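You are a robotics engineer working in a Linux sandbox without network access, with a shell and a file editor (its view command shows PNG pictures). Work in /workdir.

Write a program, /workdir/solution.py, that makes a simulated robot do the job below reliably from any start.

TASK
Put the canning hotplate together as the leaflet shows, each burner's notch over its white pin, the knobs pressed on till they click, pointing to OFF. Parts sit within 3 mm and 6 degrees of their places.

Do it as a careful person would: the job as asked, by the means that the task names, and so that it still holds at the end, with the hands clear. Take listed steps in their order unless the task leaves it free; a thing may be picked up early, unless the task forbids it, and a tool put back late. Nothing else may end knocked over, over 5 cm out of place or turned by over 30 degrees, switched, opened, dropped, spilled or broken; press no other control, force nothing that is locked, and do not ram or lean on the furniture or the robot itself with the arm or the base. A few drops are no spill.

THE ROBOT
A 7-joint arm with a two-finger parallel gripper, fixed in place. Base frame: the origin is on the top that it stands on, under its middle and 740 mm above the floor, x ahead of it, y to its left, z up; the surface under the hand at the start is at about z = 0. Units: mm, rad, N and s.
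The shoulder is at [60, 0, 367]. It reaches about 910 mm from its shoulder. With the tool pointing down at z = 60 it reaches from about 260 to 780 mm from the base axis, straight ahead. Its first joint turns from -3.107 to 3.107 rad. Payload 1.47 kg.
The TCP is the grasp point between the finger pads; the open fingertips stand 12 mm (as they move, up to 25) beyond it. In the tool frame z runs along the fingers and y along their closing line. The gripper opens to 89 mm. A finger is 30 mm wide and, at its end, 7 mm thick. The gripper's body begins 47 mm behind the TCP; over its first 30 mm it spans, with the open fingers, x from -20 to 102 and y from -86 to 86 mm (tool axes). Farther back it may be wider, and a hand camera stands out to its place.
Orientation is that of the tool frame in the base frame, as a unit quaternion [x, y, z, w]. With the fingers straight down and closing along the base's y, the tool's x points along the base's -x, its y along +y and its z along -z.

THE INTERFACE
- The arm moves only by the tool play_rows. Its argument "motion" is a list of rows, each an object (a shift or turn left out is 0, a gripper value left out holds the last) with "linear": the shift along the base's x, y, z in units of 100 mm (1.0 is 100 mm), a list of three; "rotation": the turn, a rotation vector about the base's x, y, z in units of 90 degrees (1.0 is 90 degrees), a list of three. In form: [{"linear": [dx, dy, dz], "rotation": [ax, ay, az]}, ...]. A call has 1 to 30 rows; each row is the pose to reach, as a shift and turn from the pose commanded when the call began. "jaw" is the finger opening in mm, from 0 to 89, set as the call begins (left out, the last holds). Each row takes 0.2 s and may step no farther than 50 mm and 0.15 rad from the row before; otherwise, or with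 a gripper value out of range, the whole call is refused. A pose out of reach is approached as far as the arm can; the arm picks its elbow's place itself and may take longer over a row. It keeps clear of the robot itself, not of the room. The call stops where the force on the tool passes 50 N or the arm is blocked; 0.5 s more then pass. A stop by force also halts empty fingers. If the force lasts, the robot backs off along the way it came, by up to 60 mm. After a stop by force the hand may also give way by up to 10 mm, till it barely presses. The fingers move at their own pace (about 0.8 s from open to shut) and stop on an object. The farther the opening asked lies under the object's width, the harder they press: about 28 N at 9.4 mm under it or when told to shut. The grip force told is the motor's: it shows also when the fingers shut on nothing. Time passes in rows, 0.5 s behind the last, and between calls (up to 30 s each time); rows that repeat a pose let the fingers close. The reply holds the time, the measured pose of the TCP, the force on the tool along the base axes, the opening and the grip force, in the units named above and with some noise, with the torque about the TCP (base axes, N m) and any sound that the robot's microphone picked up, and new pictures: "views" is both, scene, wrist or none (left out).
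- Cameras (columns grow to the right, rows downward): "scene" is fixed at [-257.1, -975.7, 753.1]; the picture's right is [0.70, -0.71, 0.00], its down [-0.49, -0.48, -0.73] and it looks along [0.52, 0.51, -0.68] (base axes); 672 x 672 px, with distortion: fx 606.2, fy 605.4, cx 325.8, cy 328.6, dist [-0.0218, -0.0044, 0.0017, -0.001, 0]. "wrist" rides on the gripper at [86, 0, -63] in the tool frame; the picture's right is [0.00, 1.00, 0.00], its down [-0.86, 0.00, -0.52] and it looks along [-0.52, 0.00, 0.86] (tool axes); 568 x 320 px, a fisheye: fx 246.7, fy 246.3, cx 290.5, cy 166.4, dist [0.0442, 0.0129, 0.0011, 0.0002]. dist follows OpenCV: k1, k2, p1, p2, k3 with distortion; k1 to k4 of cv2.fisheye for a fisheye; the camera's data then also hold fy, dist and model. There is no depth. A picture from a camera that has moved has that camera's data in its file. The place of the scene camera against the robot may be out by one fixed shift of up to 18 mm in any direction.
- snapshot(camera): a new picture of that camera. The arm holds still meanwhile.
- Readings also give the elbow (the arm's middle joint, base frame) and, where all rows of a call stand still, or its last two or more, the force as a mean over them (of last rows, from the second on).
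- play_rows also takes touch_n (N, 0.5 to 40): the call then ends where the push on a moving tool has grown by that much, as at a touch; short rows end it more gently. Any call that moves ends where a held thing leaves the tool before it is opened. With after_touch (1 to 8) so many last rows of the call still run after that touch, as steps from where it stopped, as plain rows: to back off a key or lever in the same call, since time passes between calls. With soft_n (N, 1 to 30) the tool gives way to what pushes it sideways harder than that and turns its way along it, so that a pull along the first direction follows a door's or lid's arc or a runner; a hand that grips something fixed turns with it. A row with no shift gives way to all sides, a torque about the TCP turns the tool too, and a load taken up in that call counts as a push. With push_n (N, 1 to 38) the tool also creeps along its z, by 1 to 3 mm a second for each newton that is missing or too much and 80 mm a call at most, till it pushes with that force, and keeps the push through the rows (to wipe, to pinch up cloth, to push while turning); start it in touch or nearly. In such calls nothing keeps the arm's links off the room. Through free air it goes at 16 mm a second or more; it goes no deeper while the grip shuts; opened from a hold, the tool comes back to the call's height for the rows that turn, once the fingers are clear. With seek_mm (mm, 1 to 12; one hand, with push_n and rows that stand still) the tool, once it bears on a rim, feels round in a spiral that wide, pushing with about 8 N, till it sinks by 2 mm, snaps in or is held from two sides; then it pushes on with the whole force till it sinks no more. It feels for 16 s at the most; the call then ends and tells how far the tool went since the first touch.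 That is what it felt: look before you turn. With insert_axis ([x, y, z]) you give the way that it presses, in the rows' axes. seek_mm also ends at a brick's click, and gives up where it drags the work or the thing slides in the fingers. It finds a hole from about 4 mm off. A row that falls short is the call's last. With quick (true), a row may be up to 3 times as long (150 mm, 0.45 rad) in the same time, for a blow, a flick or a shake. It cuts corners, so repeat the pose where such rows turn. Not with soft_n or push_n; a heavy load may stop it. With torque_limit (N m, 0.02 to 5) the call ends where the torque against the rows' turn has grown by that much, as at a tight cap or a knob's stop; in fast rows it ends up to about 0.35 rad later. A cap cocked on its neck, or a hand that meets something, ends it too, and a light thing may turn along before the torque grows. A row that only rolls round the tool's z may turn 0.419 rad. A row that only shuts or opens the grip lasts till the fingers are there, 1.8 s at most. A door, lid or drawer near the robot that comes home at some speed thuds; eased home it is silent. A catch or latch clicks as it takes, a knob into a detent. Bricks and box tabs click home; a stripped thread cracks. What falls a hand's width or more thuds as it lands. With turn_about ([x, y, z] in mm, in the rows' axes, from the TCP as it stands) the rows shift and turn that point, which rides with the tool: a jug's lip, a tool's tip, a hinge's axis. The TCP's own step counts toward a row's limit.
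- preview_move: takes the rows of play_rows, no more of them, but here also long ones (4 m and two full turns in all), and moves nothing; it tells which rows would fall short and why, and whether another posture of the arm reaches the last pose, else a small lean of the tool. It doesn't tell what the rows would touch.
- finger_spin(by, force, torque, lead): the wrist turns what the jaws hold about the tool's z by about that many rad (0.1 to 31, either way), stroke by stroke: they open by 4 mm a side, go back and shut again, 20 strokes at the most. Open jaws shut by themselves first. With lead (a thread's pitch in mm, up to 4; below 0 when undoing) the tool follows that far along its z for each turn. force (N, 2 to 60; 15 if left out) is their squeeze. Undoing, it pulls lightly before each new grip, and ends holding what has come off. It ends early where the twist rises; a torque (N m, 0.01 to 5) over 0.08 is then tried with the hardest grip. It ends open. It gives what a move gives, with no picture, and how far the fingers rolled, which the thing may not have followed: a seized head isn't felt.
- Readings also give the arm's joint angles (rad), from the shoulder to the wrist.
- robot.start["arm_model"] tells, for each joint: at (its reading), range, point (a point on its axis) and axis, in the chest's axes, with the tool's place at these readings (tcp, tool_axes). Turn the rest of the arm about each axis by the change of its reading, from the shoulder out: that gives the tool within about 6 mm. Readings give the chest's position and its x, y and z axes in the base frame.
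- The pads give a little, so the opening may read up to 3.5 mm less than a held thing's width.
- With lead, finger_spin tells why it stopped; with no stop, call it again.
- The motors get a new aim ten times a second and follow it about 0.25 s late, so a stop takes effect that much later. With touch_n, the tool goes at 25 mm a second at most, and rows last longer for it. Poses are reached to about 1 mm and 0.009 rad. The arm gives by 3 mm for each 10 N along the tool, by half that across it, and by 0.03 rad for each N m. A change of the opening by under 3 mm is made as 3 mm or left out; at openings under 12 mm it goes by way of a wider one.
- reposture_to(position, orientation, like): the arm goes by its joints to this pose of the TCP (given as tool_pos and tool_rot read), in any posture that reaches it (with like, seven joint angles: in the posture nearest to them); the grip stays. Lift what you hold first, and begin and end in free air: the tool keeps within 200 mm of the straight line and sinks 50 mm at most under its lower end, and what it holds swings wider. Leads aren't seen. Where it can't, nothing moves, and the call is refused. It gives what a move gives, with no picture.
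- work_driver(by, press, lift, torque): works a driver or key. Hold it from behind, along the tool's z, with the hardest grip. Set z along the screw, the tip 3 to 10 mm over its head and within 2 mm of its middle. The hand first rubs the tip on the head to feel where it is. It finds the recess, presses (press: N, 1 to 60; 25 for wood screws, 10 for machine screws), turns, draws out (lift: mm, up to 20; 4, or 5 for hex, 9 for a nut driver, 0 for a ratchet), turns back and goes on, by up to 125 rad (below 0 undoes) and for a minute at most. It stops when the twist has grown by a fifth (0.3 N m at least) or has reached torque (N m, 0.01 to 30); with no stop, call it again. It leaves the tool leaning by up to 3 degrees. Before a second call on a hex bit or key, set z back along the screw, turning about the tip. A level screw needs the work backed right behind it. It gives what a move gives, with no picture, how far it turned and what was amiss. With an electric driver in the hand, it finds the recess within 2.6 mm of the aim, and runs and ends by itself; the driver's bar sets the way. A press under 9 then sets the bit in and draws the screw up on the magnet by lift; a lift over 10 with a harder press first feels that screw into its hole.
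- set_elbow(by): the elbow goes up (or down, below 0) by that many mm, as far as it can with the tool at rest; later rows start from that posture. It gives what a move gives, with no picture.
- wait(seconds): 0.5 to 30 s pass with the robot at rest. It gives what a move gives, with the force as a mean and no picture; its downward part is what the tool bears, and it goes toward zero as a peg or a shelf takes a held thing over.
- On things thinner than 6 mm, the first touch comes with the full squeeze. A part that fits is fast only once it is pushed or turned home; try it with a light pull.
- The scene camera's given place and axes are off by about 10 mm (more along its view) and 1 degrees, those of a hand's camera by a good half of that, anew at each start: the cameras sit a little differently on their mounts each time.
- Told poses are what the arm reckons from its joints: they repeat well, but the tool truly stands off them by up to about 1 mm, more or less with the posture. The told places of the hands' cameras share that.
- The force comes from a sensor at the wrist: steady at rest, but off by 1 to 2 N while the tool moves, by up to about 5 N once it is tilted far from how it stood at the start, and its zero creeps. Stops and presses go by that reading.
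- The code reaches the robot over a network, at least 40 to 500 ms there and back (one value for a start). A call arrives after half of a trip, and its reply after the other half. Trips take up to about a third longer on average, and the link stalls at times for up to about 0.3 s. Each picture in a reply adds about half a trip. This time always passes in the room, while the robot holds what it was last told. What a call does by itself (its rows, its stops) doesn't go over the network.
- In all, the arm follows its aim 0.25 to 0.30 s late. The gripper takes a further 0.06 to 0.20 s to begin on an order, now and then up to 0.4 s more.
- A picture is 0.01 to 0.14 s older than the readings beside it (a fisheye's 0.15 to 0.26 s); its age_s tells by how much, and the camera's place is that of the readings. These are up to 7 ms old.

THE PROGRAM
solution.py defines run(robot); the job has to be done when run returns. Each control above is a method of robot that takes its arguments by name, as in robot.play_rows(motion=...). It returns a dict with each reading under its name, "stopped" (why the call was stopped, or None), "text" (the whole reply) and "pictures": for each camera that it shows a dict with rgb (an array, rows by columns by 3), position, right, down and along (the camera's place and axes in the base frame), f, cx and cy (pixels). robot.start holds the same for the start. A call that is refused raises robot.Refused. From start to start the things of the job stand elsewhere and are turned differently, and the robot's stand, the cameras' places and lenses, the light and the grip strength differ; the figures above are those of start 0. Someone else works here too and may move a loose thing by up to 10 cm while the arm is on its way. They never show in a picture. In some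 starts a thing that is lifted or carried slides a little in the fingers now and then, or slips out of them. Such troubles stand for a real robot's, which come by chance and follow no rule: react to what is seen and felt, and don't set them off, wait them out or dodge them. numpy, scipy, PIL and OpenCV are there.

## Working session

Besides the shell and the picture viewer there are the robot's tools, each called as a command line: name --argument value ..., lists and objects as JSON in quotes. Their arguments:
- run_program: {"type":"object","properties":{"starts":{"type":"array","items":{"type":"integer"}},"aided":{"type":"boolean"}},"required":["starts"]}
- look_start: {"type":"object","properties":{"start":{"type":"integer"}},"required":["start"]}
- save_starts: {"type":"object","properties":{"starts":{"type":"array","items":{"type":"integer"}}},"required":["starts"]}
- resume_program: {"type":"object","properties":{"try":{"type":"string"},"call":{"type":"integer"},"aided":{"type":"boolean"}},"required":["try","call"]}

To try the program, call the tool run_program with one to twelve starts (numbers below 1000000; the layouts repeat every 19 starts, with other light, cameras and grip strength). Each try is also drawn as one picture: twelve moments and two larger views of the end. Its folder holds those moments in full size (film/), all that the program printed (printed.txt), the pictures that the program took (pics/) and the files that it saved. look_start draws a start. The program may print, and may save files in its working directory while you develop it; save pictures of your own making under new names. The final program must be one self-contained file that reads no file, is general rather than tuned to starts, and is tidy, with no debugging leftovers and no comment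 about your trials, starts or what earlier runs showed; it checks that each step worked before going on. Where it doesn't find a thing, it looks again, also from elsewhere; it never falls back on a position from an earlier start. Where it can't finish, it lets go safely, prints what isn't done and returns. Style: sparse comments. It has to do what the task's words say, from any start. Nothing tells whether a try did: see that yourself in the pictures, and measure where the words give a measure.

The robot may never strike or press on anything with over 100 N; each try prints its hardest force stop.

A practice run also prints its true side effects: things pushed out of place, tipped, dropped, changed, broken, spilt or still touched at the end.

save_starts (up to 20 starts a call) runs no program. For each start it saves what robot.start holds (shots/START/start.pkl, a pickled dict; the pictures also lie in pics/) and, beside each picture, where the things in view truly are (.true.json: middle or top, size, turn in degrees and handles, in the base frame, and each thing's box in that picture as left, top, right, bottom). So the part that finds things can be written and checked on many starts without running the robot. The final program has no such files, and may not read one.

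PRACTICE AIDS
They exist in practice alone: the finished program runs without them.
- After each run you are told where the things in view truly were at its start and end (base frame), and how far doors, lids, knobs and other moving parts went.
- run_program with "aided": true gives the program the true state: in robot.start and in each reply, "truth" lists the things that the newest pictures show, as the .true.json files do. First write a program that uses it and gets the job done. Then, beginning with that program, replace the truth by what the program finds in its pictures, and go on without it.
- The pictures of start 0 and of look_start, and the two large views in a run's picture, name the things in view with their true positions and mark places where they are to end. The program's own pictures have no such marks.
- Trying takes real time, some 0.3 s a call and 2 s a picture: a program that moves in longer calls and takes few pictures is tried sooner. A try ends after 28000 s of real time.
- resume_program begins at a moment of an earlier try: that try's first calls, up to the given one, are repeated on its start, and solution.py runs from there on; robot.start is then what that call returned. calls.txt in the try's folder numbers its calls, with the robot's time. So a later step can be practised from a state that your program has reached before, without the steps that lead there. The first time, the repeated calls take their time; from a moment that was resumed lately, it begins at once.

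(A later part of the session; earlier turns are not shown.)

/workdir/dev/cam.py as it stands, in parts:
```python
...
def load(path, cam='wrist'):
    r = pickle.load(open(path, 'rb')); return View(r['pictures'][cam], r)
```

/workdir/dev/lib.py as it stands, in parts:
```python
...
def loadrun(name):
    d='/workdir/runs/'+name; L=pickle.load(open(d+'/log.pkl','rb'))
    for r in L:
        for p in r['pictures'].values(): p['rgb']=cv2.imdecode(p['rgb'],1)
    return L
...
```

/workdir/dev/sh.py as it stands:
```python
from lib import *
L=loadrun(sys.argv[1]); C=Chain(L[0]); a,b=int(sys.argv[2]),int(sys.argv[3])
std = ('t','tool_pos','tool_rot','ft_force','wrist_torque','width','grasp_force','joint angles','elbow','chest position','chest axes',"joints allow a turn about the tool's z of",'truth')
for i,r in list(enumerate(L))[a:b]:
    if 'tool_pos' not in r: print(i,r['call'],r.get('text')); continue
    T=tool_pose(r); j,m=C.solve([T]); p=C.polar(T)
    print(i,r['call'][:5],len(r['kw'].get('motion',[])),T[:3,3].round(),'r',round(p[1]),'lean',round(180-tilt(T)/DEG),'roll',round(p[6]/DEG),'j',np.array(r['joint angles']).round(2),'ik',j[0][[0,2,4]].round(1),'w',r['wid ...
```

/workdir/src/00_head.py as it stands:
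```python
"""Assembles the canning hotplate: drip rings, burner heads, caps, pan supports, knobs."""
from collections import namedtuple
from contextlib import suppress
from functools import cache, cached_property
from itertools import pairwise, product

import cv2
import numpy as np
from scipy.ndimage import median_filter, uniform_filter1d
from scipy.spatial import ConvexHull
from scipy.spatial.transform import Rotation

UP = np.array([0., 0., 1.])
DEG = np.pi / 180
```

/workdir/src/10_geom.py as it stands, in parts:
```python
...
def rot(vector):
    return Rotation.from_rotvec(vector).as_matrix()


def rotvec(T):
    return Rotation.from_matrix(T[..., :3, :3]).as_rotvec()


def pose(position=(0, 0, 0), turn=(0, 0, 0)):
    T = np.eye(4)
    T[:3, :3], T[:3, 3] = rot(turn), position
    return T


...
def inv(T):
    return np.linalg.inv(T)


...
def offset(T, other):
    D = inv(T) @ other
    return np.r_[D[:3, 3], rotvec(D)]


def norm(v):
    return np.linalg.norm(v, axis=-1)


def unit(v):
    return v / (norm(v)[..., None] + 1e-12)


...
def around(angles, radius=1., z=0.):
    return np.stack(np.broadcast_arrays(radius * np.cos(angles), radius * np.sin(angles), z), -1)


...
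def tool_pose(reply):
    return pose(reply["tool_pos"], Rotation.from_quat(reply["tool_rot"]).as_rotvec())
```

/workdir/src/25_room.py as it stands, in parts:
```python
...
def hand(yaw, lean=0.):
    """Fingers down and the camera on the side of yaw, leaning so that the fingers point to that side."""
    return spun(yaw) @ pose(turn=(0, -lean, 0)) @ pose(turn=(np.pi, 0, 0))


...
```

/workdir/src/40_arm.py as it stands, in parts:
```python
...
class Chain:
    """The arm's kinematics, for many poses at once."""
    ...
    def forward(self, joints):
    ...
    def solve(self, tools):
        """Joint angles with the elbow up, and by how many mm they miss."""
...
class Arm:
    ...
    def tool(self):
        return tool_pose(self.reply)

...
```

```bash
cd /workdir/dev; python3 sh.py 016_start14 0 40 | cut -c1-260; echo; python3 sh.py 016_start1 0 36 | cut -c1-260
```

```text
0 start 0 [ 443. -136.  323.] r 406 lean 0 roll -160 j [-1.86 -0.88  1.19  2.21  0.81  1.42  2.14] ik [-0.3 -0.   0. ] w 88.8 []
1 play_ 2 [ 443. -135.  335.] r 406 lean 0 roll -160 j [-1.86 -0.88  1.17  2.18  0.79  1.45  2.14] ik [-0.3 -0.   0. ] w 88.8 []
2 set_e 0 [ 443. -136.  335.] r 406 lean 0 roll -160 j [-1.28 -0.34  0.85  2.24  0.28  1.14  2.57] ik [-0.3 -0.   0. ] w 88.8 ['out of reach, approached as far as the arm can: row 1']
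3 repos 0 [ 442. -136.  335.] r 406 lean 0 roll -160 j [-0.35 -0.22  0.01  2.25  0.    1.1   2.8 ] ik [-0.3  0.  -0. ] w 88.8 []
4 play_ 22 [456. -12. 367.] r 396 lean 22 roll -13 j [ 0.2  -0.57 -0.22  2.57 -0.18  0.75  0.36] ik [-0. -0.  0.] w 88.8 []
5 play_ 3 [456.  -1. 370.] r 395 lean 24 roll 0 j [ 0.26 -0.6  -0.24  2.59 -0.22  0.73  0.17] ik [-0.  0. -0.] w 88.8 []
6 play_ 1 [456.  -1. 370.] r 396 lean 24 roll 0 j [ 0.26 -0.6  -0.24  2.59 -0.22  0.73  0.17] ik [-0.  0. -0.] w 88.8 ['mean force: [-0.1, -0.04, -0.26]']
7 play_ 9 [ 339. -280.  370.] r 395 lean 24 roll 0 j [-0.26 -0.65 -0.48  2.57 -0.44  0.78  0.33] ik [-0.8 -0.   0. ] w 88.8 []
8 play_ 1 [ 339. -280.  370.] r 395 lean 24 roll 0 j [-0.26 -0.65 -0.48  2.57 -0.44  0.78  0.33] ik [-0.8 -0.   0. ] w 88.8 ['mean force: [-0.41, 0.37, 0.24]']
9 play_ 5 [ 275. -293.  227.] r 363 lean 24 roll 0 j [-0.52 -0.44 -0.56  2.9  -0.7   0.26  0.48] ik [-0.9 -0.   0. ] w 88.8 []
10 play_ 1 [ 275. -293.  228.] r 363 lean 24 roll 0 j [-0.52 -0.44 -0.56  2.9  -0.7   0.26  0.48] ik [-0.9 -0.   0. ] w 88.8 ['mean force: [-0.58, 0.36, 0.37]']
11 play_ 15 [ 274. -372.  166.] r 429 lean 24 roll 111 j [ 0.7  -0.87 -1.83  2.19 -0.56  0.98 -1.67] ik [-1.3  0.1  0.4] w 88.8 []
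12 set_e 0 [ 273. -372.  166.] r 428 lean 24 roll 112 j [ 1.33 -0.33 -2.52  2.21  0.22  0.88 -2.26] ik [-1.3  0.1  0.4] w 88.8 ['out of reach, approached as far as the arm can: row 1']
13 play_ 1 [ 273. -372.  166.] r 428 lean 24 roll 112 j [ 1.32 -0.33 -2.52  2.21  0.22  0.89 -2.26] ik [-1.3  0.1  0.4] w 88.8 ['mean force: [0.02, -0.51, -0.42]']
14 play_ 8 [ 366. -256.  204.] r 399 lean 26 roll 91 j [ 1.76 -0.06 -2.24  2.4  -0.65  0.91 -0.91] ik [-0.5 -0.  -0.6] w 88.8 []
15 play_ 1 [ 366. -256.  204.] r 399 lean 26 roll 91 j [ 1.76 -0.06 -2.25  2.4  -0.65  0.91 -0.92] ik [-0.5 -0.  -0.6] w 88.8 ['mean force: [-0.37, 0.11, 0.99]']
16 play_ 15 [ 362. -411.  204.] r 510 lean 26 roll 0 j [ 1.83 -0.7  -2.63  1.47 -0.27  1.52  0.18] ik [-0.9  0.   0. ] w 88.8 []
17 play_ 1 [ 362. -411.  204.] r 510 lean 26 roll 0 j [ 1.83 -0.7  -2.63  1.47 -0.27  1.51  0.18] ik [-0.9  0.   0. ] w 88.8 ['mean force: [0.43, -0.42, 0.39]']
18 play_ 13 [ 334. -294.  166.] r 402 lean 24 roll -82 j [ 1.97 -0.12 -2.63  2.46 -0.75  0.74  2.19] ik [-0.6 -0.1 -0.7] w 88.8 []
19 play_ 1 [ 334. -294.  166.] r 402 lean 24 roll -82 j [ 1.97 -0.12 -2.63  2.45 -0.75  0.74  2.18] ik [-0.6 -0.1 -0.7] w 88.8 ['mean force: [-0.22, 0.31, 1.05]']
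20 play_ 10 [ 206. -343.  204.] r 373 lean 26 roll -107 j [ 1.3   0.12 -2.66  2.59  0.76  0.78  1.08] ik [-1.3 -0.   0.7] w 88.8 []
21 play_ 1 [ 207. -343.  204.] r 373 lean 26 roll -107 j [ 1.3   0.13 -2.66  2.59  0.77  0.78  1.09] ik [-1.3 -0.   0.7] w 88.8 ['mean force: [-0.16, 0.06, -0.41]']
22 play_ 11 [ 280. -631.  302.] r 668 lean 24 roll -47 j [ 1.64 -0.57 -2.66  1.48 -0.73  1.    1.31] ik [-1.1 -0.1 -0.4] w 88.8 []
23 play_ 1 [ 280. -630.  302.] r 667 lean 24 roll -48 j [ 1.64 -0.57 -2.66  1.49 -0.72  1.    1.31] ik [-1.1 -0.1 -0.4] w 88.8 ['mean force: [-0.47, 0.29, 0.85]']
24 play_ 15 [ 390. -138.  305.] r 357 lean 13 roll -44 j [ 2.1   0.58 -2.44  2.57  0.22  0.92  0.63] ik [-0.3  0.  -0.2] w 88.8 []
25 play_ 8 [272.  -2. 306.] r 212 lean 12 roll -42 j [ 2.05  1.76 -2.39  2.84  0.84  1.77 -0.13] ik [ 0.1  0.  -0.1] w 88.8 []
26 set_e 0 [272.  -2. 306.] r 212 lean 12 roll -42 j [ 2.05  1.76 -2.39  2.84  0.84  1.77 -0.13] ik [ 0.1  0.  -0.1] w 88.8 ['out of reach, approached as far as the arm can: row 1']
27 play_ 1 [272.  -2. 306.] r 212 lean 12 roll -42 j [ 2.05  1.76 -2.39  2.84  0.84  1.77 -0.13] ik [ 0.1  0.  -0.1] w 88.8 ['mean force: [-0.15, -0.07, 0.09]']
28 play_ 6 [247.  49. 265.] r 193 lean 0 roll -21 j [ 2.08  1.84 -2.28  2.86  0.94  2.02 -0.71] ik [ 0.3 -0.   0. ] w 88.8 []
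29 set_e 0 [247.  48. 265.] r 193 lean 0 roll -21 j [ 2.08  1.84 -2.28  2.86  0.94  2.02 -0.71] ik [ 0.3 -0.   0. ] w 88.8 ['out of reach, approached as far as the arm can: row 1']
30 play_ 1 [247.  48. 265.] r 193 lean 0 roll -21 j [ 2.08  1.84 -2.28  2.86  0.94  2.02 -0.71] ik [ 0.3 -0.   0. ] w 88.8 ['mean force: [0.07, -0.21, 0.13]']
31 play_ 14 [248.  92. 211.] r 209 lean 13 roll -86 j [ 2.13  2.03 -1.98  2.72  1.13  2.22  0.35] ik [ 0.5  0.  -0. ] w 19.6 ["out of reach, approached as far as the arm can: row 10 (row 10: the arm would meet the robot's body; short by "]
32 play_ 6 [247.  92. 212.] r 208 lean 14 roll -87 j [ 2.13  2.03 -1.98  2.72  1.12  2.22  0.35] ik [ 0.5  0.  -0. ] w 88.8 ["out of reach, approached as far as the arm can: row 1 (row 1: the arm would meet the robot's body; short by 17"]
33 play_ 6 [247.  92. 212.] r 208 lean 14 roll -87 j [ 2.13  2.03 -1.98  2.72  1.12  2.22  0.35] ik [ 0.5  0.  -0. ] w 88.8 ["out of reach, approached as far as the arm can: row 1 (row 1: the arm would meet the robot's body; short by 18"]
34 play_ 6 [247.  92. 212.] r 208 lean 14 roll -87 j [ 2.13  2.03 -1.98  2.72  1.12  2.22  0.35] ik [ 0.5  0.  -0. ] w 88.8 ["out of reach, approached as far as the arm can: row 1 (row 1: the arm would meet the robot's body; short by 18"]

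0 start 0 [ 382. -276.  363.] r 424 lean 0 roll -140 j [-0.48 -0.18 -0.22  2.12 -0.04  1.19  2.47] ik [-0.7  0.  -0. ] w 88.8 []
1 play_ 2 [ 382. -276.  363.] r 424 lean 0 roll -139 j [-0.48 -0.18 -0.22  2.12 -0.04  1.19  2.47] ik [-0.7  0.  -0. ] w 88.8 ['mean force: [0.01, 0.0, 0.01]']
2 play_ 19 [ 341. -282.  369.] r 398 lean 24 roll 0 j [-0.22 -0.65 -0.51  2.57 -0.48  0.78  0.36] ik [-0.8 -0.   0. ] w 88.8 []
3 play_ 1 [ 341. -282.  369.] r 398 lean 24 roll 0 j [-0.22 -0.65 -0.51  2.57 -0.48  0.78  0.36] ik [-0.8 -0.   0. ] w 88.8 ['mean force: [0.08, 0.0, -0.28]']
4 play_ 5 [ 265. -294.  227.] r 359 lean 24 roll 0 j [-0.52 -0.47 -0.61  2.9  -0.75  0.28  0.52] ik [-1.  0. -0.] w 88.8 []
5 play_ 1 [ 266. -294.  227.] r 359 lean 24 roll 0 j [-0.52 -0.47 -0.61  2.9  -0.75  0.29  0.52] ik [-1.  0. -0.] w 88.8 ['mean force: [0.15, 0.04, -0.14]']
6 play_ 15 [ 263. -369.  166.] r 421 lean 24 roll 111 j [ 0.65 -0.9  -1.8   2.21 -0.6   1.   -1.64] ik [-1.3  0.1  0.4] w 88.8 []
7 set_e 0 [ 263. -369.  166.] r 421 lean 24 roll 111 j [ 1.32 -0.3  -2.53  2.24  0.24  0.88 -2.26] ik [-1.3  0.1  0.4] w 88.8 ['out of reach, approached as far as the arm can: row 1']
8 play_ 1 [ 263. -369.  166.] r 421 lean 24 roll 111 j [ 1.32 -0.3  -2.53  2.24  0.24  0.88 -2.26] ik [-1.3  0.1  0.4] w 88.8 ['mean force: [0.14, -0.24, -0.13]']
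9 play_ 8 [ 357. -256.  202.] r 392 lean 26 roll 91 j [ 1.71 -0.04 -2.22  2.43 -0.63  0.88 -0.93] ik [-0.5 -0.  -0.6] w 88.8 []
10 play_ 1 [ 357. -256.  202.] r 392 lean 26 roll 91 j [ 1.71 -0.04 -2.22  2.43 -0.62  0.88 -0.93] ik [-0.5 -0.  -0.6] w 88.8 ['mean force: [0.14, -0.3, -0.16]']
11 play_ 15 [ 350. -413.  201.] r 505 lean 26 roll 0 j [ 1.78 -0.7  -2.6   1.5  -0.29  1.5   0.2 ] ik [-1.  0.  0.] w 88.8 []
12 play_ 1 [ 350. -413.  201.] r 505 lean 26 roll 0 j [ 1.78 -0.7  -2.6   1.5  -0.29  1.5   0.2 ] ik [-1.  0.  0.] w 88.8 ['mean force: [0.52, -0.45, -0.13]']
13 play_ 13 [ 323. -295.  167.] r 395 lean 24 roll -82 j [ 1.93 -0.09 -2.62  2.48 -0.74  0.72  2.18] ik [-0.6 -0.  -0.7] w 88.8 []
14 play_ 1 [ 323. -296.  167.] r 395 lean 24 roll -81 j [ 1.93 -0.1  -2.62  2.48 -0.74  0.72  2.18] ik [-0.6 -0.  -0.7] w 88.8 ['mean force: [0.4, -0.31, -0.18]']
15 play_ 10 [ 194. -340.  202.] r 366 lean 26 roll -106 j [ 1.28  0.14 -2.67  2.61  0.77  0.78  1.06] ik [-1.4 -0.   0.7] w 88.8 []
16 play_ 1 [ 194. -340.  202.] r 366 lean 26 roll -106 j [ 1.28  0.14 -2.67  2.61  0.77  0.78  1.06] ik [-1.4 -0.   0.7] w 88.8 ['mean force: [0.22, 0.22, -0.47]']
17 play_ 11 [ 278. -632.  302.] r 669 lean 24 roll -48 j [ 1.62 -0.57 -2.64  1.48 -0.74  1.01  1.31] ik [-1.1 -0.1 -0.4] w 88.8 []
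18 play_ 1 [ 278. -632.  302.] r 668 lean 24 roll -48 j [ 1.62 -0.57 -2.64  1.48 -0.74  1.01  1.31] ik [-1.1 -0.1 -0.4] w 88.8 ['mean force: [0.22, -0.2, -0.24]']
19 play_ 15 [ 390. -141.  304.] r 359 lean 12 roll -43 j [ 2.05  0.59 -2.41  2.56  0.26  0.92  0.59] ik [-0.4  0.  -0.2] w 88.8 []
20 set_e 0 [ 390. -141.  304.] r 359 lean 12 roll -43 j [ 2.38  0.48 -2.71  2.56  0.01  0.9   0.79] ik [-0.4  0.  -0.2] w 88.8 ['out of reach, approached as far as the arm can: row 1']
21 play_ 8 [274.  -4. 304.] r 214 lean 12 roll -41 j [ 2.06  1.76 -2.39  2.86  0.85  1.75 -0.12] ik [ 0.1  0.  -0.1] w 88.8 []
22 set_e 0 [274.  -4. 304.] r 214 lean 12 roll -41 j [ 2.06  1.76 -2.39  2.85  0.85  1.75 -0.12] ik [ 0.1  0.  -0.1] w 88.8 ['out of reach, approached as far as the arm can: row 1']
23 play_ 1 [274.  -4. 304.] r 214 lean 12 roll -41 j [ 2.06  1.76 -2.39  2.85  0.85  1.75 -0.12] ik [ 0.1  0.  -0.1] w 88.8 ['mean force: [0.21, -0.17, -0.26]']
24 play_ 6 [248.  49. 263.] r 194 lean 0 roll -21 j [ 2.07  1.86 -2.27  2.86  0.96  2.04 -0.72] ik [ 0.3  0.  -0. ] w 88.8 []
25 set_e 0 [248.  49. 263.] r 194 lean 0 roll -21 j [ 2.07  1.86 -2.27  2.86  0.96  2.04 -0.72] ik [ 0.3  0.  -0. ] w 88.8 ['out of reach, approached as far as the arm can: row 1']
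26 play_ 1 [248.  49. 263.] r 194 lean 0 roll -21 j [ 2.07  1.86 -2.27  2.86  0.96  2.04 -0.72] ik [ 0.3  0.  -0. ] w 88.8 ['mean force: [0.24, -0.21, -0.02]']
27 play_ 14 [246.  91. 204.] r 207 lean 13 roll -86 j [ 2.14  2.06 -1.96  2.74  1.16  2.23  0.34] ik [ 0.5  0.  -0. ] w 18.9 ["out of reach, approached as far as the arm can: row 10 (row 10: the arm would meet the robot's body; short by "]
28 play_ 6 [246.  91. 205.] r 207 lean 13 roll -86 j [ 2.14  2.05 -1.96  2.74  1.16  2.23  0.34] ik [ 0.5  0.  -0. ] w 88.5 ["out of reach, approached as far as the arm can: row 1 (row 1: the arm would meet the robot's body; short by 19"]
29 play_ 6 [246.  91. 205.] r 207 lean 13 roll -86 j [ 2.14  2.05 -1.96  2.74  1.16  2.23  0.34] ik [ 0.5  0.  -0. ] w 88.5 ["out of reach, approached as far as the arm can: row 1 (row 1: the arm would meet the robot's body; short by 19"]
30 play_ 6 [246.  91. 205.] r 207 lean 13 roll -86 j [ 2.14  2.05 -1.96  2.74  1.16  2.23  0.34] ik [ 0.5  0.  -0. ] w 88.5 ["out of reach, approached as far as the arm can: row 1 (row 1: the arm would meet the robot's body; short by 19"]
```

```bash
cd /workdir/dev; python3 - <<'E'
from lib import *
L=loadrun('016_start14')
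print(L[0]['arm_model'])
print(L[0]['text'][:3000])
E
```

```text
{'at': [-1.86331, -0.88296, 1.19433, 2.20522, 0.8128, 1.42209, 2.13576], 'range': [[-3.05433, 3.05433], [-2.02458, 2.05949], [-3.05433, 3.05433], [-0.05236, 3.15905], [-3.05433, 3.05433], [-1.65806, 3.10669], [-3.05433, 3.05433]], 'point': [[60.0, 0.0, 0.0], [60.0, 0.0, 0.0], [125.3, 216.8, 186.0], [168.5, 191.0, 201.0], [402.1, -71.2, 203.1], [402.1, -71.2, 203.1], [442.9, -135.4, 106.1]], 'axis': [[0.0, 0.0, 1.0], [0.9575, -0.2883, 0.0], [0.2228, 0.7398, 0.6348], [0.5222, 0.4593, -0.7186], [0.531, -0.8345, -0.1475], [0.8437, 0.5369, -0.0004], [-0.0001, -0.0007, -1.0]], 'slides': [False, False, False, False, False, False, False], 'tcp': [442.8, -135.5, -43.7], 'tool_axes': [[-1.0, -0.0018, 0.0001], [-0.0018, 1.0, -0.0007], [-0.0001, -0.0007, -1.0]]}
t: 0.0
tool_pos: [442.6, -135.6, 323.2]
tool_rot: [-0.001, 1.0, 0.0, 0.0]
ft_force: [0.0, 0.0, 0.0]
wrist_torque: [0.0, 0.0, 0.0]
width: 88.8
grasp_force: 0.1
joint angles: [-1.864, -0.883, 1.194, 2.206, 0.813, 1.422, 2.136]
elbow: [168.9, 191.0, 568.1]
chest position: [0.1, -0.1, 367.1]
chest axes: [[1.0, -0.0002, 0.0], [0.0002, 1.0, 0.0], [0.0, 0.0, 1.0]]
```

```bash
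cd /workdir/dev; cat > t14.py <<'E'
from lib import *
for run in sys.argv[1:]:
    L=loadrun(run); C=Chain(L[0])
    for i in range(1,len(L)):
        r=L[i]
        if r['call']!='play_rows' or len(r['kw']['motion'])<5 or r['stopped']: continue
        T0=tool_pose(L[i-1]); q=np.array(L[i-1]['joint angles']); q0=q.copy()
        F=C.forward(q[None])[0][0]
        for row in r['kw']['motion']:
            if not row: continue
            T=T0.copy(); T[:3,3]+=np.array(row['linear'])*100; T[:3,:3]=rot(np.array(row['rotation'])*np.pi/2)@T0[:3,:3]
            for k in range(4):
                now,p,a=C.forward(q[None]); now,p,a=now[0],p[0],a[0]
                e=np.r_[(T-now)[:3,3]/300,rotvec(T@inv(now))]
                J=np.c_[np.cross(a,now[:3,3]-p)/300,a].T
                q=q+np.linalg.pinv(J)@e
        real=np.array(r['joint angles']); ik=C.solve([tool_pose(r)])[0][0]
        path=C.forward(np.linspace(real,ik,11))[0][:,:3,3]; dev=path-path[0]
        if abs(real-q0).max()>.5: print(run,i,len(r['kw']['motion']),'j2 %.2f -> %.2f pred %.2f ik %.2f'%(q0[2],real[2],q[2],ik[2]),'j1 %.2f j5 %.2f'%(real[1],real[5]),'dev %.0f sink %.0f'%(norm(dev).max(),-dev[:,2].min()),'dt %.1f'%(r['t']-L[i-1]['t']))
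E
python3 t14.py 016_start14 016_start8 016_start4 | cut -c5-
```

```text
start14 4 22 j2 0.01 -> -0.22 pred -0.22 ik -0.00 j1 -0.57 j5 0.75 dev 1 sink 1 dt 5.2
start14 7 9 j2 -0.24 -> -0.48 pred -0.47 ik -0.00 j1 -0.65 j5 0.78 dev 7 sink 1 dt 2.9
start14 9 5 j2 -0.48 -> -0.56 pred -0.58 ik -0.00 j1 -0.44 j5 0.26 dev 6 sink 0 dt 2.3
start14 11 15 j2 -0.56 -> -1.83 pred -1.85 ik 0.07 j1 -0.87 j5 0.98 dev 207 sink 0 dt 4.0
start14 14 8 j2 -2.52 -> -2.24 pred -2.31 ik -0.02 j1 -0.06 j5 0.91 dev 19 sink 0 dt 2.6
start14 16 15 j2 -2.25 -> -2.63 pred -2.62 ik 0.00 j1 -0.70 j5 1.51 dev 343 sink -0 dt 4.0
start14 18 13 j2 -2.63 -> -2.63 pred -2.78 ik -0.05 j1 -0.12 j5 0.74 dev 47 sink 0 dt 3.6
start14 20 10 j2 -2.63 -> -2.66 pred -3.14 ik -0.03 j1 0.12 j5 0.78 dev 44 sink 39 dt 3.0
start14 22 11 j2 -2.66 -> -2.66 pred -2.70 ik -0.11 j1 -0.57 j5 1.00 dev 348 sink -0 dt 4.0
start14 24 15 j2 -2.66 -> -2.44 pred -2.43 ik 0.05 j1 0.58 j5 0.92 dev 170 sink 155 dt 7.2
start14 25 8 j2 -2.44 -> -2.39 pred -2.65 ik 0.05 j1 1.76 j5 1.77 dev 248 sink 125 dt 3.3
start14 28 6 j2 -2.39 -> -2.28 pred -2.31 ik -0.00 j1 1.84 j5 2.02 dev 222 sink 80 dt 4.6
start14 31 14 j2 -2.28 -> -1.98 pred -1.29 ik 0.01 j1 2.03 j5 2.22 dev 222 sink 49 dt 3.9
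start8 2 19 j2 -0.02 -> -0.08 pred -0.07 ik -0.00 j1 -0.58 j5 0.71 dev 1 sink 1 dt 4.7
start8 4 5 j2 -0.08 -> -0.13 pred -0.13 ik -0.00 j1 -0.34 j5 0.18 dev 1 sink 1 dt 2.0
start8 6 15 j2 -0.13 -> -0.65 pred -0.71 ik 0.08 j1 0.39 j5 1.07 dev 12 sink 10 dt 3.9
start8 8 8 j2 -0.66 -> -0.69 pred -0.73 ik -0.03 j1 0.09 j5 0.84 dev 3 sink 2 dt 2.5
start8 10 15 j2 -0.69 -> -0.74 pred -0.75 ik 0.00 j1 0.83 j5 1.58 dev 19 sink 16 dt 3.9
start8 12 13 j2 -0.74 -> -1.37 pred -1.37 ik -0.06 j1 0.76 j5 0.66 dev 101 sink 79 dt 3.5
start8 15 10 j2 -1.04 -> -1.46 pred -1.47 ik -0.02 j1 -0.56 j5 0.58 dev 61 sink 0 dt 2.9
start8 18 11 j2 -1.26 -> -1.00 pred -1.03 ik -0.11 j1 0.82 j5 0.93 dev 42 sink 39 dt 4.0
start8 20 15 j2 -1.00 -> -2.07 pred -2.11 ik 0.07 j1 0.70 j5 0.86 dev 174 sink 158 dt 7.2
start8 22 11 j2 -2.51 -> -2.23 pred -2.53 ik 0.11 j1 2.04 j5 1.85 dev 268 sink 120 dt 4.2
start8 23 8 j2 -2.23 -> -2.04 pred -2.05 ik 0.11 j1 1.40 j5 1.26 dev 275 sink 202 dt 2.6
start8 27 10 j2 -2.68 -> -2.66 pred -2.82 ik -0.05 j1 -0.18 j5 0.81 dev 93 sink 0 dt 5.2
start8 29 11 j2 -2.66 -> -2.81 pred -3.08 ik -0.00 j1 1.34 j5 1.52 dev 208 sink 101 dt 4.7
start8 32 19 j2 -2.95 -> -2.40 pred -2.57 ik -0.16 j1 -1.05 j5 1.06 dev 729 sink 1 dt 6.4
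start8 34 18 j2 -2.40 -> -1.84 pred -1.83 ik -0.04 j1 -0.41 j5 1.02 dev 119 sink -0 dt 6.2
start8 35 17 j2 -1.84 -> -0.54 pred -0.53 ik 0.13 j1 -0.83 j5 1.19 dev 13 sink 0 dt 4.1
start8 38 8 j2 -0.37 -> 0.13 pred 0.10 ik 0.06 j1 -0.39 j5 1.09 dev 0 sink 0 dt 4.0
start8 40 9 j2 0.13 -> -0.74 pred -0.72 ik -0.00 j1 0.02 j5 0.36 dev 1 sink 0 dt 3.5
start8 42 9 j2 -0.74 -> -0.36 pred -0.38 ik -0.05 j1 0.24 j5 0.20 dev 2 sink 1 dt 2.7
start8 52 14 j2 -0.99 -> -0.77 pred -0.80 ik -0.08 j1 1.18 j5 1.04 dev 26 sink 21 dt 3.9
start8 54 16 j2 -0.77 -> -0.32 pred -0.31 ik 0.02 j1 1.07 j5 0.96 dev 7 sink 6 dt 4.9
start8 59 13 j2 -0.34 -> -0.32 pred -0.32 ik 0.00 j1 0.26 j5 0.56 dev 2 sink 2 dt 3.4
start8 65 9 j2 -0.33 -> -0.17 pred -0.19 ik 0.10 j1 0.90 j5 0.76 dev 5 sink 4 dt 2.9
start8 72 13 j2 -0.30 -> -0.37 pred -0.36 ik 0.00 j1 0.02 j5 0.45 dev 0 sink 0 dt 3.3
start8 78 13 j2 -0.37 -> -0.25 pred -0.28 ik 0.10 j1 0.87 j5 0.67 dev 8 sink 6 dt 3.6
start8 80 13 j2 -0.25 -> -1.07 pred -1.06 ik -0.11 j1 0.72 j5 0.82 dev 49 sink 46 dt 3.5
start8 85 15 j2 -0.51 -> -0.19 pred -0.21 ik 0.07 j1 -0.33 j5 0.91 dev 1 sink -0 dt 4.2
start8 86 11 j2 -0.19 -> 0.21 pred 0.19 ik 0.11 j1 -1.12 j5 1.32 dev 0 sink -0 dt 2.9
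start8 88 22 j2 0.21 -> -1.32 pred -1.33 ik -0.06 j1 -1.62 j5 1.62 dev 86 sink 0 dt 5.7
start8 93 13 j2 -1.09 -> -0.60 pred -0.61 ik -0.02 j1 0.05 j5 0.45 dev 1 sink 1 dt 4.1
start8 98 22 j2 -0.52 -> -0.80 pred -0.87 ik 0.07 j1 0.46 j5 0.65 dev 26 sink 21 dt 5.3
start8 105 12 j2 -0.83 -> -0.77 pred -0.89 ik 0.02 j1 -0.07 j5 0.47 dev 2 sink 0 dt 3.6
start8 108 22 j2 -0.66 -> -0.31 pred -0.32 ik -0.03 j1 0.08 j5 0.17 dev 0 sink 0 dt 5.8
start8 109 8 j2 -0.31 -> -0.06 pred -0.07 ik 0.04 j1 0.20 j5 0.17 dev 1 sink 0 dt 2.4
start8 120 13 j2 -0.54 -> -0.37 pred -0.41 ik 0.16 j1 1.14 j5 1.18 dev 15 sink 12 dt 3.8
start8 122 23 j2 -0.37 -> -0.89 pred -0.88 ik -0.01 j1 1.22 j5 1.06 dev 51 sink 37 dt 6.1
start8 128 9 j2 -0.28 -> -0.36 pred -0.39 ik -0.00 j1 0.39 j5 0.63 dev 4 sink 3 dt 2.8
start8 134 13 j2 -0.37 -> -0.00 pred -0.01 ik 0.02 j1 -0.24 j5 0.52 dev 0 sink 0 dt 3.6
start8 137 11 j2 0.37 -> 0.34 pred 0.33 ik -0.02 j1 0.34 j5 0.71 dev 3 sink 2 dt 4.7
start8 151 19 j2 -0.19 -> -0.18 pred -0.19 ik 0.07 j1 1.04 j5 0.72 dev 4 sink 4 dt 5.0
start8 158 13 j2 -0.16 -> 0.17 pred 0.19 ik 0.09 j1 0.17 j5 0.67 dev 0 sink 0 dt 3.8
start8 166 13 j2 0.15 -> 0.19 pred 0.21 ik -0.05 j1 -0.50 j5 1.08 dev 1 sink 0 dt 3.8
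start8 168 14 j2 0.20 -> 0.07 pred 1.59 ik 0.07 j1 -0.13 j5 0.54 dev 0 sink -0 dt 5.4
start8 180 16 j2 -0.27 -> -0.23 pred -0.25 ik 0.14 j1 0.65 j5 0.57 dev 8 sink 6 dt 4.4
start8 191 23 j2 -0.18 -> -0.88 pred -0.88 ik 0.00 j1 0.38 j5 0.65 dev 21 sink 17 dt 5.4
start8 198 18 j2 -0.87 -> -0.66 pred -0.70 ik 0.00 j1 -0.58 j5 0.47 dev 10 sink -0 dt 4.5
start4 2 19 j2 0.10 -> 0.28 pred 0.27 ik 0.00 j1 -0.60 j5 0.73 dev 2 sink -0 dt 4.6
start4 6 15 j2 0.18 -> -0.54 pred -0.57 ik 0.01 j1 -0.00 j5 0.88 dev 0 sink 0 dt 3.8
start4 8 8 j2 -0.54 -> 0.17 pred 0.16 ik 0.02 j1 -0.11 j5 0.99 dev 0 sink -0 dt 2.4
start4 12 16 j2 0.01 -> 0.12 pred 0.09 ik 0.07 j1 -0.20 j5 0.69 dev 0 sink 0 dt 4.0
start4 14 10 j2 0.12 -> -0.92 pred -0.87 ik -0.12 j1 -0.67 j5 0.72 dev 14 sink -0 dt 2.8
start4 17 8 j2 -0.25 -> 0.06 pred 0.04 ik 0.13 j1 -0.74 j5 0.91 dev 0 sink 0 dt 3.3
start4 20 12 j2 0.29 -> 0.83 pred 0.84 ik 0.01 j1 -0.06 j5 0.73 dev 3 sink -0 dt 3.1
start4 22 6 j2 0.83 -> 0.69 pred 0.73 ik -0.12 j1 0.54 j5 0.64 dev 27 sink 22 dt 4.4
start4 24 14 j2 0.69 -> 0.90 pred 0.91 ik -0.04 j1 0.85 j5 0.90 dev 55 sink 38 dt 4.7
start4 30 11 j2 0.40 -> 0.40 pred 0.41 ik 0.00 j1 -0.16 j5 0.45 dev 1 sink -0 dt 3.5
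start4 37 6 j2 0.07 -> -0.44 pred -0.42 ik -0.10 j1 -0.19 j5 0.18 dev 1 sink 0 dt 1.9
start4 40 9 j2 -0.74 -> -0.58 pred -0.60 ik 0.01 j1 0.22 j5 0.29 dev 5 sink 4 dt 3.3
start4 45 8 j2 -0.38 -> -0.43 pred -0.59 ik -0.00 j1 -0.15 j5 0.44 dev 1 sink 0 dt 2.4
start4 59 13 j2 -0.27 -> -0.18 pred -0.35 ik -0.00 j1 -0.02 j5 0.44 dev 0 sink -0 dt 3.3
start4 66 7 j2 -0.14 -> -0.63 pred -0.66 ik -0.06 j1 -0.17 j5 0.29 dev 3 sink -0 dt 2.5
start4 67 6 j2 -0.63 -> -2.12 pred -2.18 ik 0.13 j1 -0.21 j5 0.06 dev 60 sink -0 dt 2.1
start4 69 15 j2 -2.12 -> 0.24 pred 0.08 ik 0.13 j1 -0.86 j5 0.89 dev 1 sink -0 dt 4.0
start4 74 12 j2 0.30 -> 0.85 pred 0.85 ik 0.01 j1 -0.07 j5 0.72 dev 3 sink 0 dt 3.2
start4 76 17 j2 0.85 -> 0.88 pred 0.88 ik 0.12 j1 0.67 j5 0.61 dev 32 sink 26 dt 4.6
start4 79 22 j2 0.08 -> -0.57 pred -0.56 ik 0.01 j1 0.62 j5 0.65 dev 16 sink 13 dt 5.7
start4 80 6 j2 -0.57 -> -0.71 pred -0.70 ik -0.01 j1 0.71 j5 0.70 dev 27 sink 20 dt 1.8
start4 86 15 j2 -0.17 -> -0.44 pred -0.49 ik 0.00 j1 -0.22 j5 0.46 dev 2 sink -0 dt 3.7
start4 92 16 j2 -0.42 -> -0.10 pred -0.11 ik -0.00 j1 0.47 j5 0.17 dev 2 sink 0 dt 4.2
start4 99 19 j2 -0.20 -> -0.36 pred -0.43 ik -0.00 j1 -0.01 j5 0.47 dev 0 sink -0 dt 4.6
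start4 105 8 j2 -0.43 -> -0.83 pred -0.88 ik 1.31 j1 0.03 j5 -0.07 dev 25 sink -0 dt 2.7
start4 108 18 j2 0.34 -> 0.69 pred -1.05 ik 0.05 j1 0.49 j5 0.43 dev 16 sink 12 dt 5.5
start4 113 10 j2 0.56 -> 1.06 pred 1.15 ik 0.00 j1 -0.37 j5 0.55 dev 15 sink 0 dt 2.7
start4 119 22 j2 1.05 -> 0.67 pred 2.20 ik -0.06 j1 0.57 j5 0.96 dev 20 sink 17 dt 6.2
start4 120 5 j2 0.67 -> 0.56 pred 0.59 ik -0.07 j1 1.06 j5 1.34 dev 16 sink 14 dt 1.7
start4 127 24 j2 0.68 -> 0.72 pred 0.77 ik 0.06 j1 -0.50 j5 0.56 dev 8 sink -0 dt 7.9
start4 135 13 j2 0.81 -> 0.48 pred 0.52 ik 0.03 j1 -0.25 j5 0.61 dev 3 sink -0 dt 4.6
start4 138 7 j2 0.25 -> 0.40 pred 0.37 ik 0.00 j1 0.65 j5 0.73 dev 7 sink 6 dt 3.9
start4 143 23 j2 0.43 -> 0.82 pred 0.87 ik 0.00 j1 -0.36 j5 0.72 dev 10 sink -0 dt 6.5
start4 152 5 j2 1.33 -> 0.78 pred 0.77 ik 0.00 j1 0.42 j5 0.42 dev 20 sink 14 dt 1.6
start4 154 7 j2 0.78 -> 0.67 pred 0.67 ik 0.00 j1 0.41 j5 0.46 dev 14 sink 11 dt 2.6
start4 159 9 j2 0.59 -> 0.80 pred 0.86 ik 0.01 j1 -0.38 j5 0.53 dev 8 sink -0 dt 2.5
start4 166 13 j2 0.77 -> 0.85 pred 0.85 ik 0.05 j1 -0.49 j5 0.81 dev 10 sink -0 dt 3.7
start4 167 8 j2 0.85 -> 0.96 pred 1.27 ik 0.05 j1 -0.22 j5 0.56 dev 8 sink -0 dt 2.7
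start4 169 16 j2 0.96 -> 0.43 pred 0.47 ik -0.01 j1 0.04 j5 0.54 dev 1 sink 0 dt 4.4
start4 174 10 j2 0.43 -> 0.68 pred 0.80 ik -0.01 j1 -0.50 j5 0.89 dev 6 sink -0 dt 2.8
```

```bash
cd /workdir; cat src/00_head.py src/10_geom.py src/20_view.py src/25_room.py src/40_arm.py > solution.py; cat >> solution.py <<'E'

def run(robot):
    np.set_printoptions(precision=2, suppress=True, linewidth=200)
    arm = Arm(robot); C = arm.chain
    def go(T):
        j = C.solve([T])[0][0]; q0 = np.array(arm.reply['joint angles']); t0 = arm.reply['t']; p0 = arm.tool[:3,3]
        path = C.forward(np.linspace(q0, j, 21))[0][:, :3, 3]
        u = unit(T[:3,3]-p0); d = path - p0; side = norm(d - (d @ u)[:, None] * u).max()
        try:
            arm.reply = robot.reposture_to(position=T[:3,3].tolist(), orientation=Rotation.from_matrix(T[:3,:3]).as_quat().tolist(), like=j.tolist())
        except robot.Refused as e:
            print('refused', e, 'side', side); return
        std = ('t','tool_pos','tool_rot','ft_force','wrist_torque','width','grasp_force','joint angles','elbow','chest position','chest axes',"joints allow a turn about the tool's z of",'truth')
        print('dt %.2f' % (arm.reply['t'] - t0), 'dq', j - q0, 'max %.2f norm %.2f' % (abs(j-q0).max(), norm(j-q0)), 'len %.0f side %.0f sink %.0f' % (norm(np.diff(path,axis=0)).sum(), side, min(p0[2],T[2,3])-path[:,2].min()), 'jerr %.3f' % abs(arm.reply['joint angles'] - j).max(), offset(T, arm.tool)*[1,1,1,57,57,57], [l[:200] for l in arm.reply['text'].split('\n') if l.split(':')[0] not in std])
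    def at(az, r, z, roll=0, lean=0): return pose(C.base + around(az*DEG, r, z)) @ hand((az+roll)*DEG, lean*DEG)
    go(at(-20, 400, 330, -150))
    go(at(-20, 400, 330, 0))
    go(at(-20, 400, 330, 150))
    go(at(-20, 400, 330, -150))
    go(at(-20, 400, 330, -150))
    go(at(-20, 410, 330, -150))
    go(at(-20, 400, 250, 0))
    go(at(-60, 400, 250, 0, 24))
    go(at(-60, 420, 166, 110, 24))
    go(at(-60, 650, 200, 0, 0))
    go(at(20, 200, 200, -80, 12))
    go(at(60, 600, 330, 0, 0))
    go(at(-60, 600, 330, 0, 0))
    go(at(0, 600, 330, 0, 0))
    go(at(-60, 600, 330, 0, 0))
E
```

```text
(no output)
```

run_program --starts '[14]' --aided true

```text
start 14: the program ran to its end; ended at 47 s after 15 calls; force stops 0; side effects: none; picture: runs/017_start14/film.png
truly, at the start (base frame, mm): canning hotplate middle [270.0, -330.0, 40.0], turned -90.0 degrees; drip ring middle [187.0, 55.0, 16.0], turned -90.0 degrees; large burner head middle [279.0, -568.0, 19.0], turned 75.0 degrees; large burner cap middle [359.0, -78.0, 16.0], turned -117.0 degrees; pan support middle [401.0, 65.0, 28.0], turned -18.0 degrees; drip ring middle [172.0, -708.0, 16.0], turned -126.0 degrees; small burner head middle [274.0, -69.0, 19.0], turned -106.0 degrees; small burner cap middle [415.0, -599.0, 16.0], turned 159.0 degrees; pan support middle [413.0, -740.0, 28.0], turned 131.0 degrees; canning hotplate knob middle [180.0, -80.0, 21.0], turned -50.0 degrees; canning hotplate knob middle [116.0, -585.0, 18.0], turned 128.0 degrees; canning hotplate leaflet middle [530.0, -330.0, 133.0], turned -90.0 degrees; burner board middle [275.0, 5.0, 4.0], turned -90.0 degrees; yellow napkin middle [542.0, 122.0, 20.0], its own corners [[589.0, 223.0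, 5.0], [538.0, 141.0, 1.0], [531.0, 23.0, 1.0], [548.0, 141.0, 63.0]], 17% lying open
truly, at the end (base frame, mm): canning hotplate middle [270.0, -330.0, 40.0], turned -90.0 degrees; drip ring middle [187.0, 55.0, 16.0], turned -90.0 degrees; large burner head middle [279.0, -568.0, 19.0], turned 75.0 degrees; large burner cap middle [359.0, -78.0, 16.0], turned -117.0 degrees; pan support middle [401.0, 65.0, 28.0], turned -18.0 degrees; drip ring middle [172.0, -708.0, 16.0], turned -126.0 degrees; small burner head middle [274.0, -69.0, 19.0], turned -106.0 degrees; small burner cap middle [415.0, -599.0, 16.0], turned 159.0 degrees; pan support middle [413.0, -740.0, 28.0], turned 131.0 degrees; canning hotplate knob middle [180.0, -80.0, 21.0], turned -50.0 degrees; canning hotplate knob middle [116.0, -585.0, 18.0], turned 128.0 degrees; canning hotplate leaflet middle [530.0, -330.0, 133.0], turned -90.0 degrees; second burner board middle [275.0, -665.0, 4.0], turned -90.0 degrees
dt 2.50 dq [ 1.52  0.65 -1.19  0.07 -0.81 -0.33  0.48] max 1.52 norm 2.27 len 186 side 60 sink -0 jerr 0.009 [ 0.4  -0.11 -0.1  -0.24  0.09 -0.1 ] []
dt 3.90 dq [ 0.01 -0.   -0.01  0.   -0.   -0.   -2.61] max 2.61 norm 2.61 len 0 side 0 sink 0 jerr 0.033 [ 0.21  0.22  0.2  -0.11  0.02  0.17] []
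dt 3.90 dq [-0.03 -0.    0.03  0.    0.01  0.   -2.63] max 2.63 norm 2.63 len 1 side 0 sink 0 jerr 0.005 [-0.08 -0.03  0.3  -0.2  -0.16 -0.1 ] []
dt 6.80 dq [ 0.01  0.   -0.   -0.   -0.    0.    5.24] max 5.24 norm 5.24 len 1 side 0 sink 0 jerr 0.028 [ 0.21 -0.15 -0.2   0.12 -0.1   0.02] []
dt 1.00 dq [ 0.03  0.   -0.02 -0.   -0.    0.    0.01] max 0.03 norm 0.04 len 1 side 1 sink 0 jerr 0.026 [ 0.21 -0.15 -0.2   0.12 -0.1  -0.1 ] []
dt 0.90 dq [ 0.03  0.04 -0.02 -0.04 -0.    0.    0.01] max 0.04 norm 0.06 len 10 side 0 sink 0 jerr 0.026 [-0.1  -0.18  0.2   0.12 -0.1  -0.1 ] []
dt 3.90 dq [ 0.03  0.07 -0.03  0.17 -0.   -0.24 -2.61] max 2.61 norm 2.63 len 81 side 3 sink 0 jerr 0.078 [-0.47 -0.49  0.5  -0.13 -0.09 -0.08] []
dt 1.90 dq [-0.78 -0.21  0.08  0.37  0.01 -0.59 -0.01] max 0.78 norm 1.07 len 281 side 28 sink 4 jerr 0.012 [ 0.06  0.13 -0.08  0.23  0.13 -0.11] []
dt 3.60 dq [-0.23  0.58  0.08 -0.56  0.43  0.65 -2.38] max 2.38 norm 2.65 len 94 side 16 sink -0 jerr 0.040 [-0.04  0.4   0.09 -0.13  0.01  0.04] []
dt 3.70 dq [ 0.19  0.5  -0.03 -0.9  -0.46  0.14  2.41] max 2.41 norm 2.66 len 232 side 6 sink -0 jerr 0.024 [-0.07  0.07  0.    0.1  -0.06 -0.25] []
dt 3.00 dq [ 1.53 -1.65  0.1   1.79 -0.21 -0.13  1.72] max 1.79 norm 3.36 len 823 side 211 sink 1 jerr 0.004 [-0.37  0.46  0.43 -0.03  0.09 -0.17] []
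dt 2.80 dq [ 0.55  1.35 -0.07 -1.69  0.19  0.33 -1.7 ] max 1.70 norm 2.83 len 516 side 78 sink 0 jerr 0.012 [-0.29 -0.29  0.9  -0.   -0.    0.15] []
dt 3.50 dq [-2.1  -0.    0.01  0.   -0.    0.    0.  ] max 2.10 norm 2.10 len 1256 side 300 sink -0 jerr 0.038 [ 0.25  0.72 -0.5   0.16  0.04 -0.1 ] []
dt 2.90 dq [ 1.02 -0.    0.04  0.01 -0.02 -0.    0.02] max 1.02 norm 1.02 len 629 side 81 sink -0 jerr 0.009 [ 0.    1.09  0.1   0.   -0.34 -0.11] []
dt 2.10 dq [-1.04 -0.   -0.01  0.01  0.01 -0.01  0.  ] max 1.04 norm 1.04 len 627 side 80 sink -0 jerr 0.033 [ 1.06  1.31  0.3   0.2  -0.11  0.  ] []
```

```bash
cd /workdir; grep -l blocked runs/*/say.txt; grep -h -A1 -B1 blocked runs/01[56]*/say.txt | cut -c1-150 | head -30; python3 - <<'E'
import pickle,glob,numpy as np
for f in sorted(glob.glob('/workdir/shots/*/start.pkl'),key=lambda f:int(f.split('/')[-2])):
    s=pickle.load(open(f,'rb')); print(f.split('/')[-2], np.round(s['tool_pos']), np.round(s['joint angles'],2))
E
```

```text
0 [  94. -416.  343.] [-1.56 -0.18  0.07  2.19  0.01  1.13  1.64]
1 [ 382. -276.  363.] [-0.48 -0.18 -0.22  2.12 -0.04  1.19  2.47]
2 [ 474. -247.  278.] [-0.89  0.1   0.37  2.08 -0.04  0.97  2.64]
3 [  42. -526.  289.] [-1.5   0.22 -0.11  1.88  0.03  1.04  1.52]
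4 [274. 346. 311.] [ 0.92 -0.19  0.1   2.29  0.02  1.04 -2.14]
5 [ 431. -168.  309.] [-0.76 -0.2   0.32  2.29  0.07  1.03  2.66]
6 [ 112. -447.  282.] [-1.46 -0.02  0.01  2.19  0.    0.96  1.68]
7 [ 398. -237.  360.] [-0.74 -0.21  0.12  2.17  0.03  1.18  2.51]
8 [ 248. -422.  290.] [-1.14  0.01 -0.02  2.13  0.    0.99  1.99]
9 [ 297. -232.  284.] [-0.87 -0.43  0.09  2.58  0.04  0.98  2.33]
10 [ -38. -427.  286.] [-1.82 -0.05  0.03  2.22  0.    0.97  1.34]
11 [ 376. -373.  302.] [-0.83  0.09 -0.04  2.01  0.    1.04  2.27]
12 [ 328. -166.  304.] [-0.94 -0.55  0.35  2.58  0.2   1.09  2.41]
13 [ 447. -120.  313.] [-1.84 -0.92  1.21  2.22  0.85  1.42  2.15]
14 [ 443. -136.  323.] [-1.86 -0.88  1.19  2.21  0.81  1.42  2.14]
15 [ 415. -324.  318.] [-0.64  0.04 -0.1   2.01  0.    1.08  2.4 ]
16 [461. -43. 295.] [ 1.45  1.04 -1.91  2.25  0.96  1.48  2.28]
17 [ 287. -359.  336.] [-1.07 -0.15  0.06  2.18  0.01  1.11  2.13]
18 [  88. -494.  302.] [-1.48  0.11 -0.04  1.98  0.    1.05  1.62]
```

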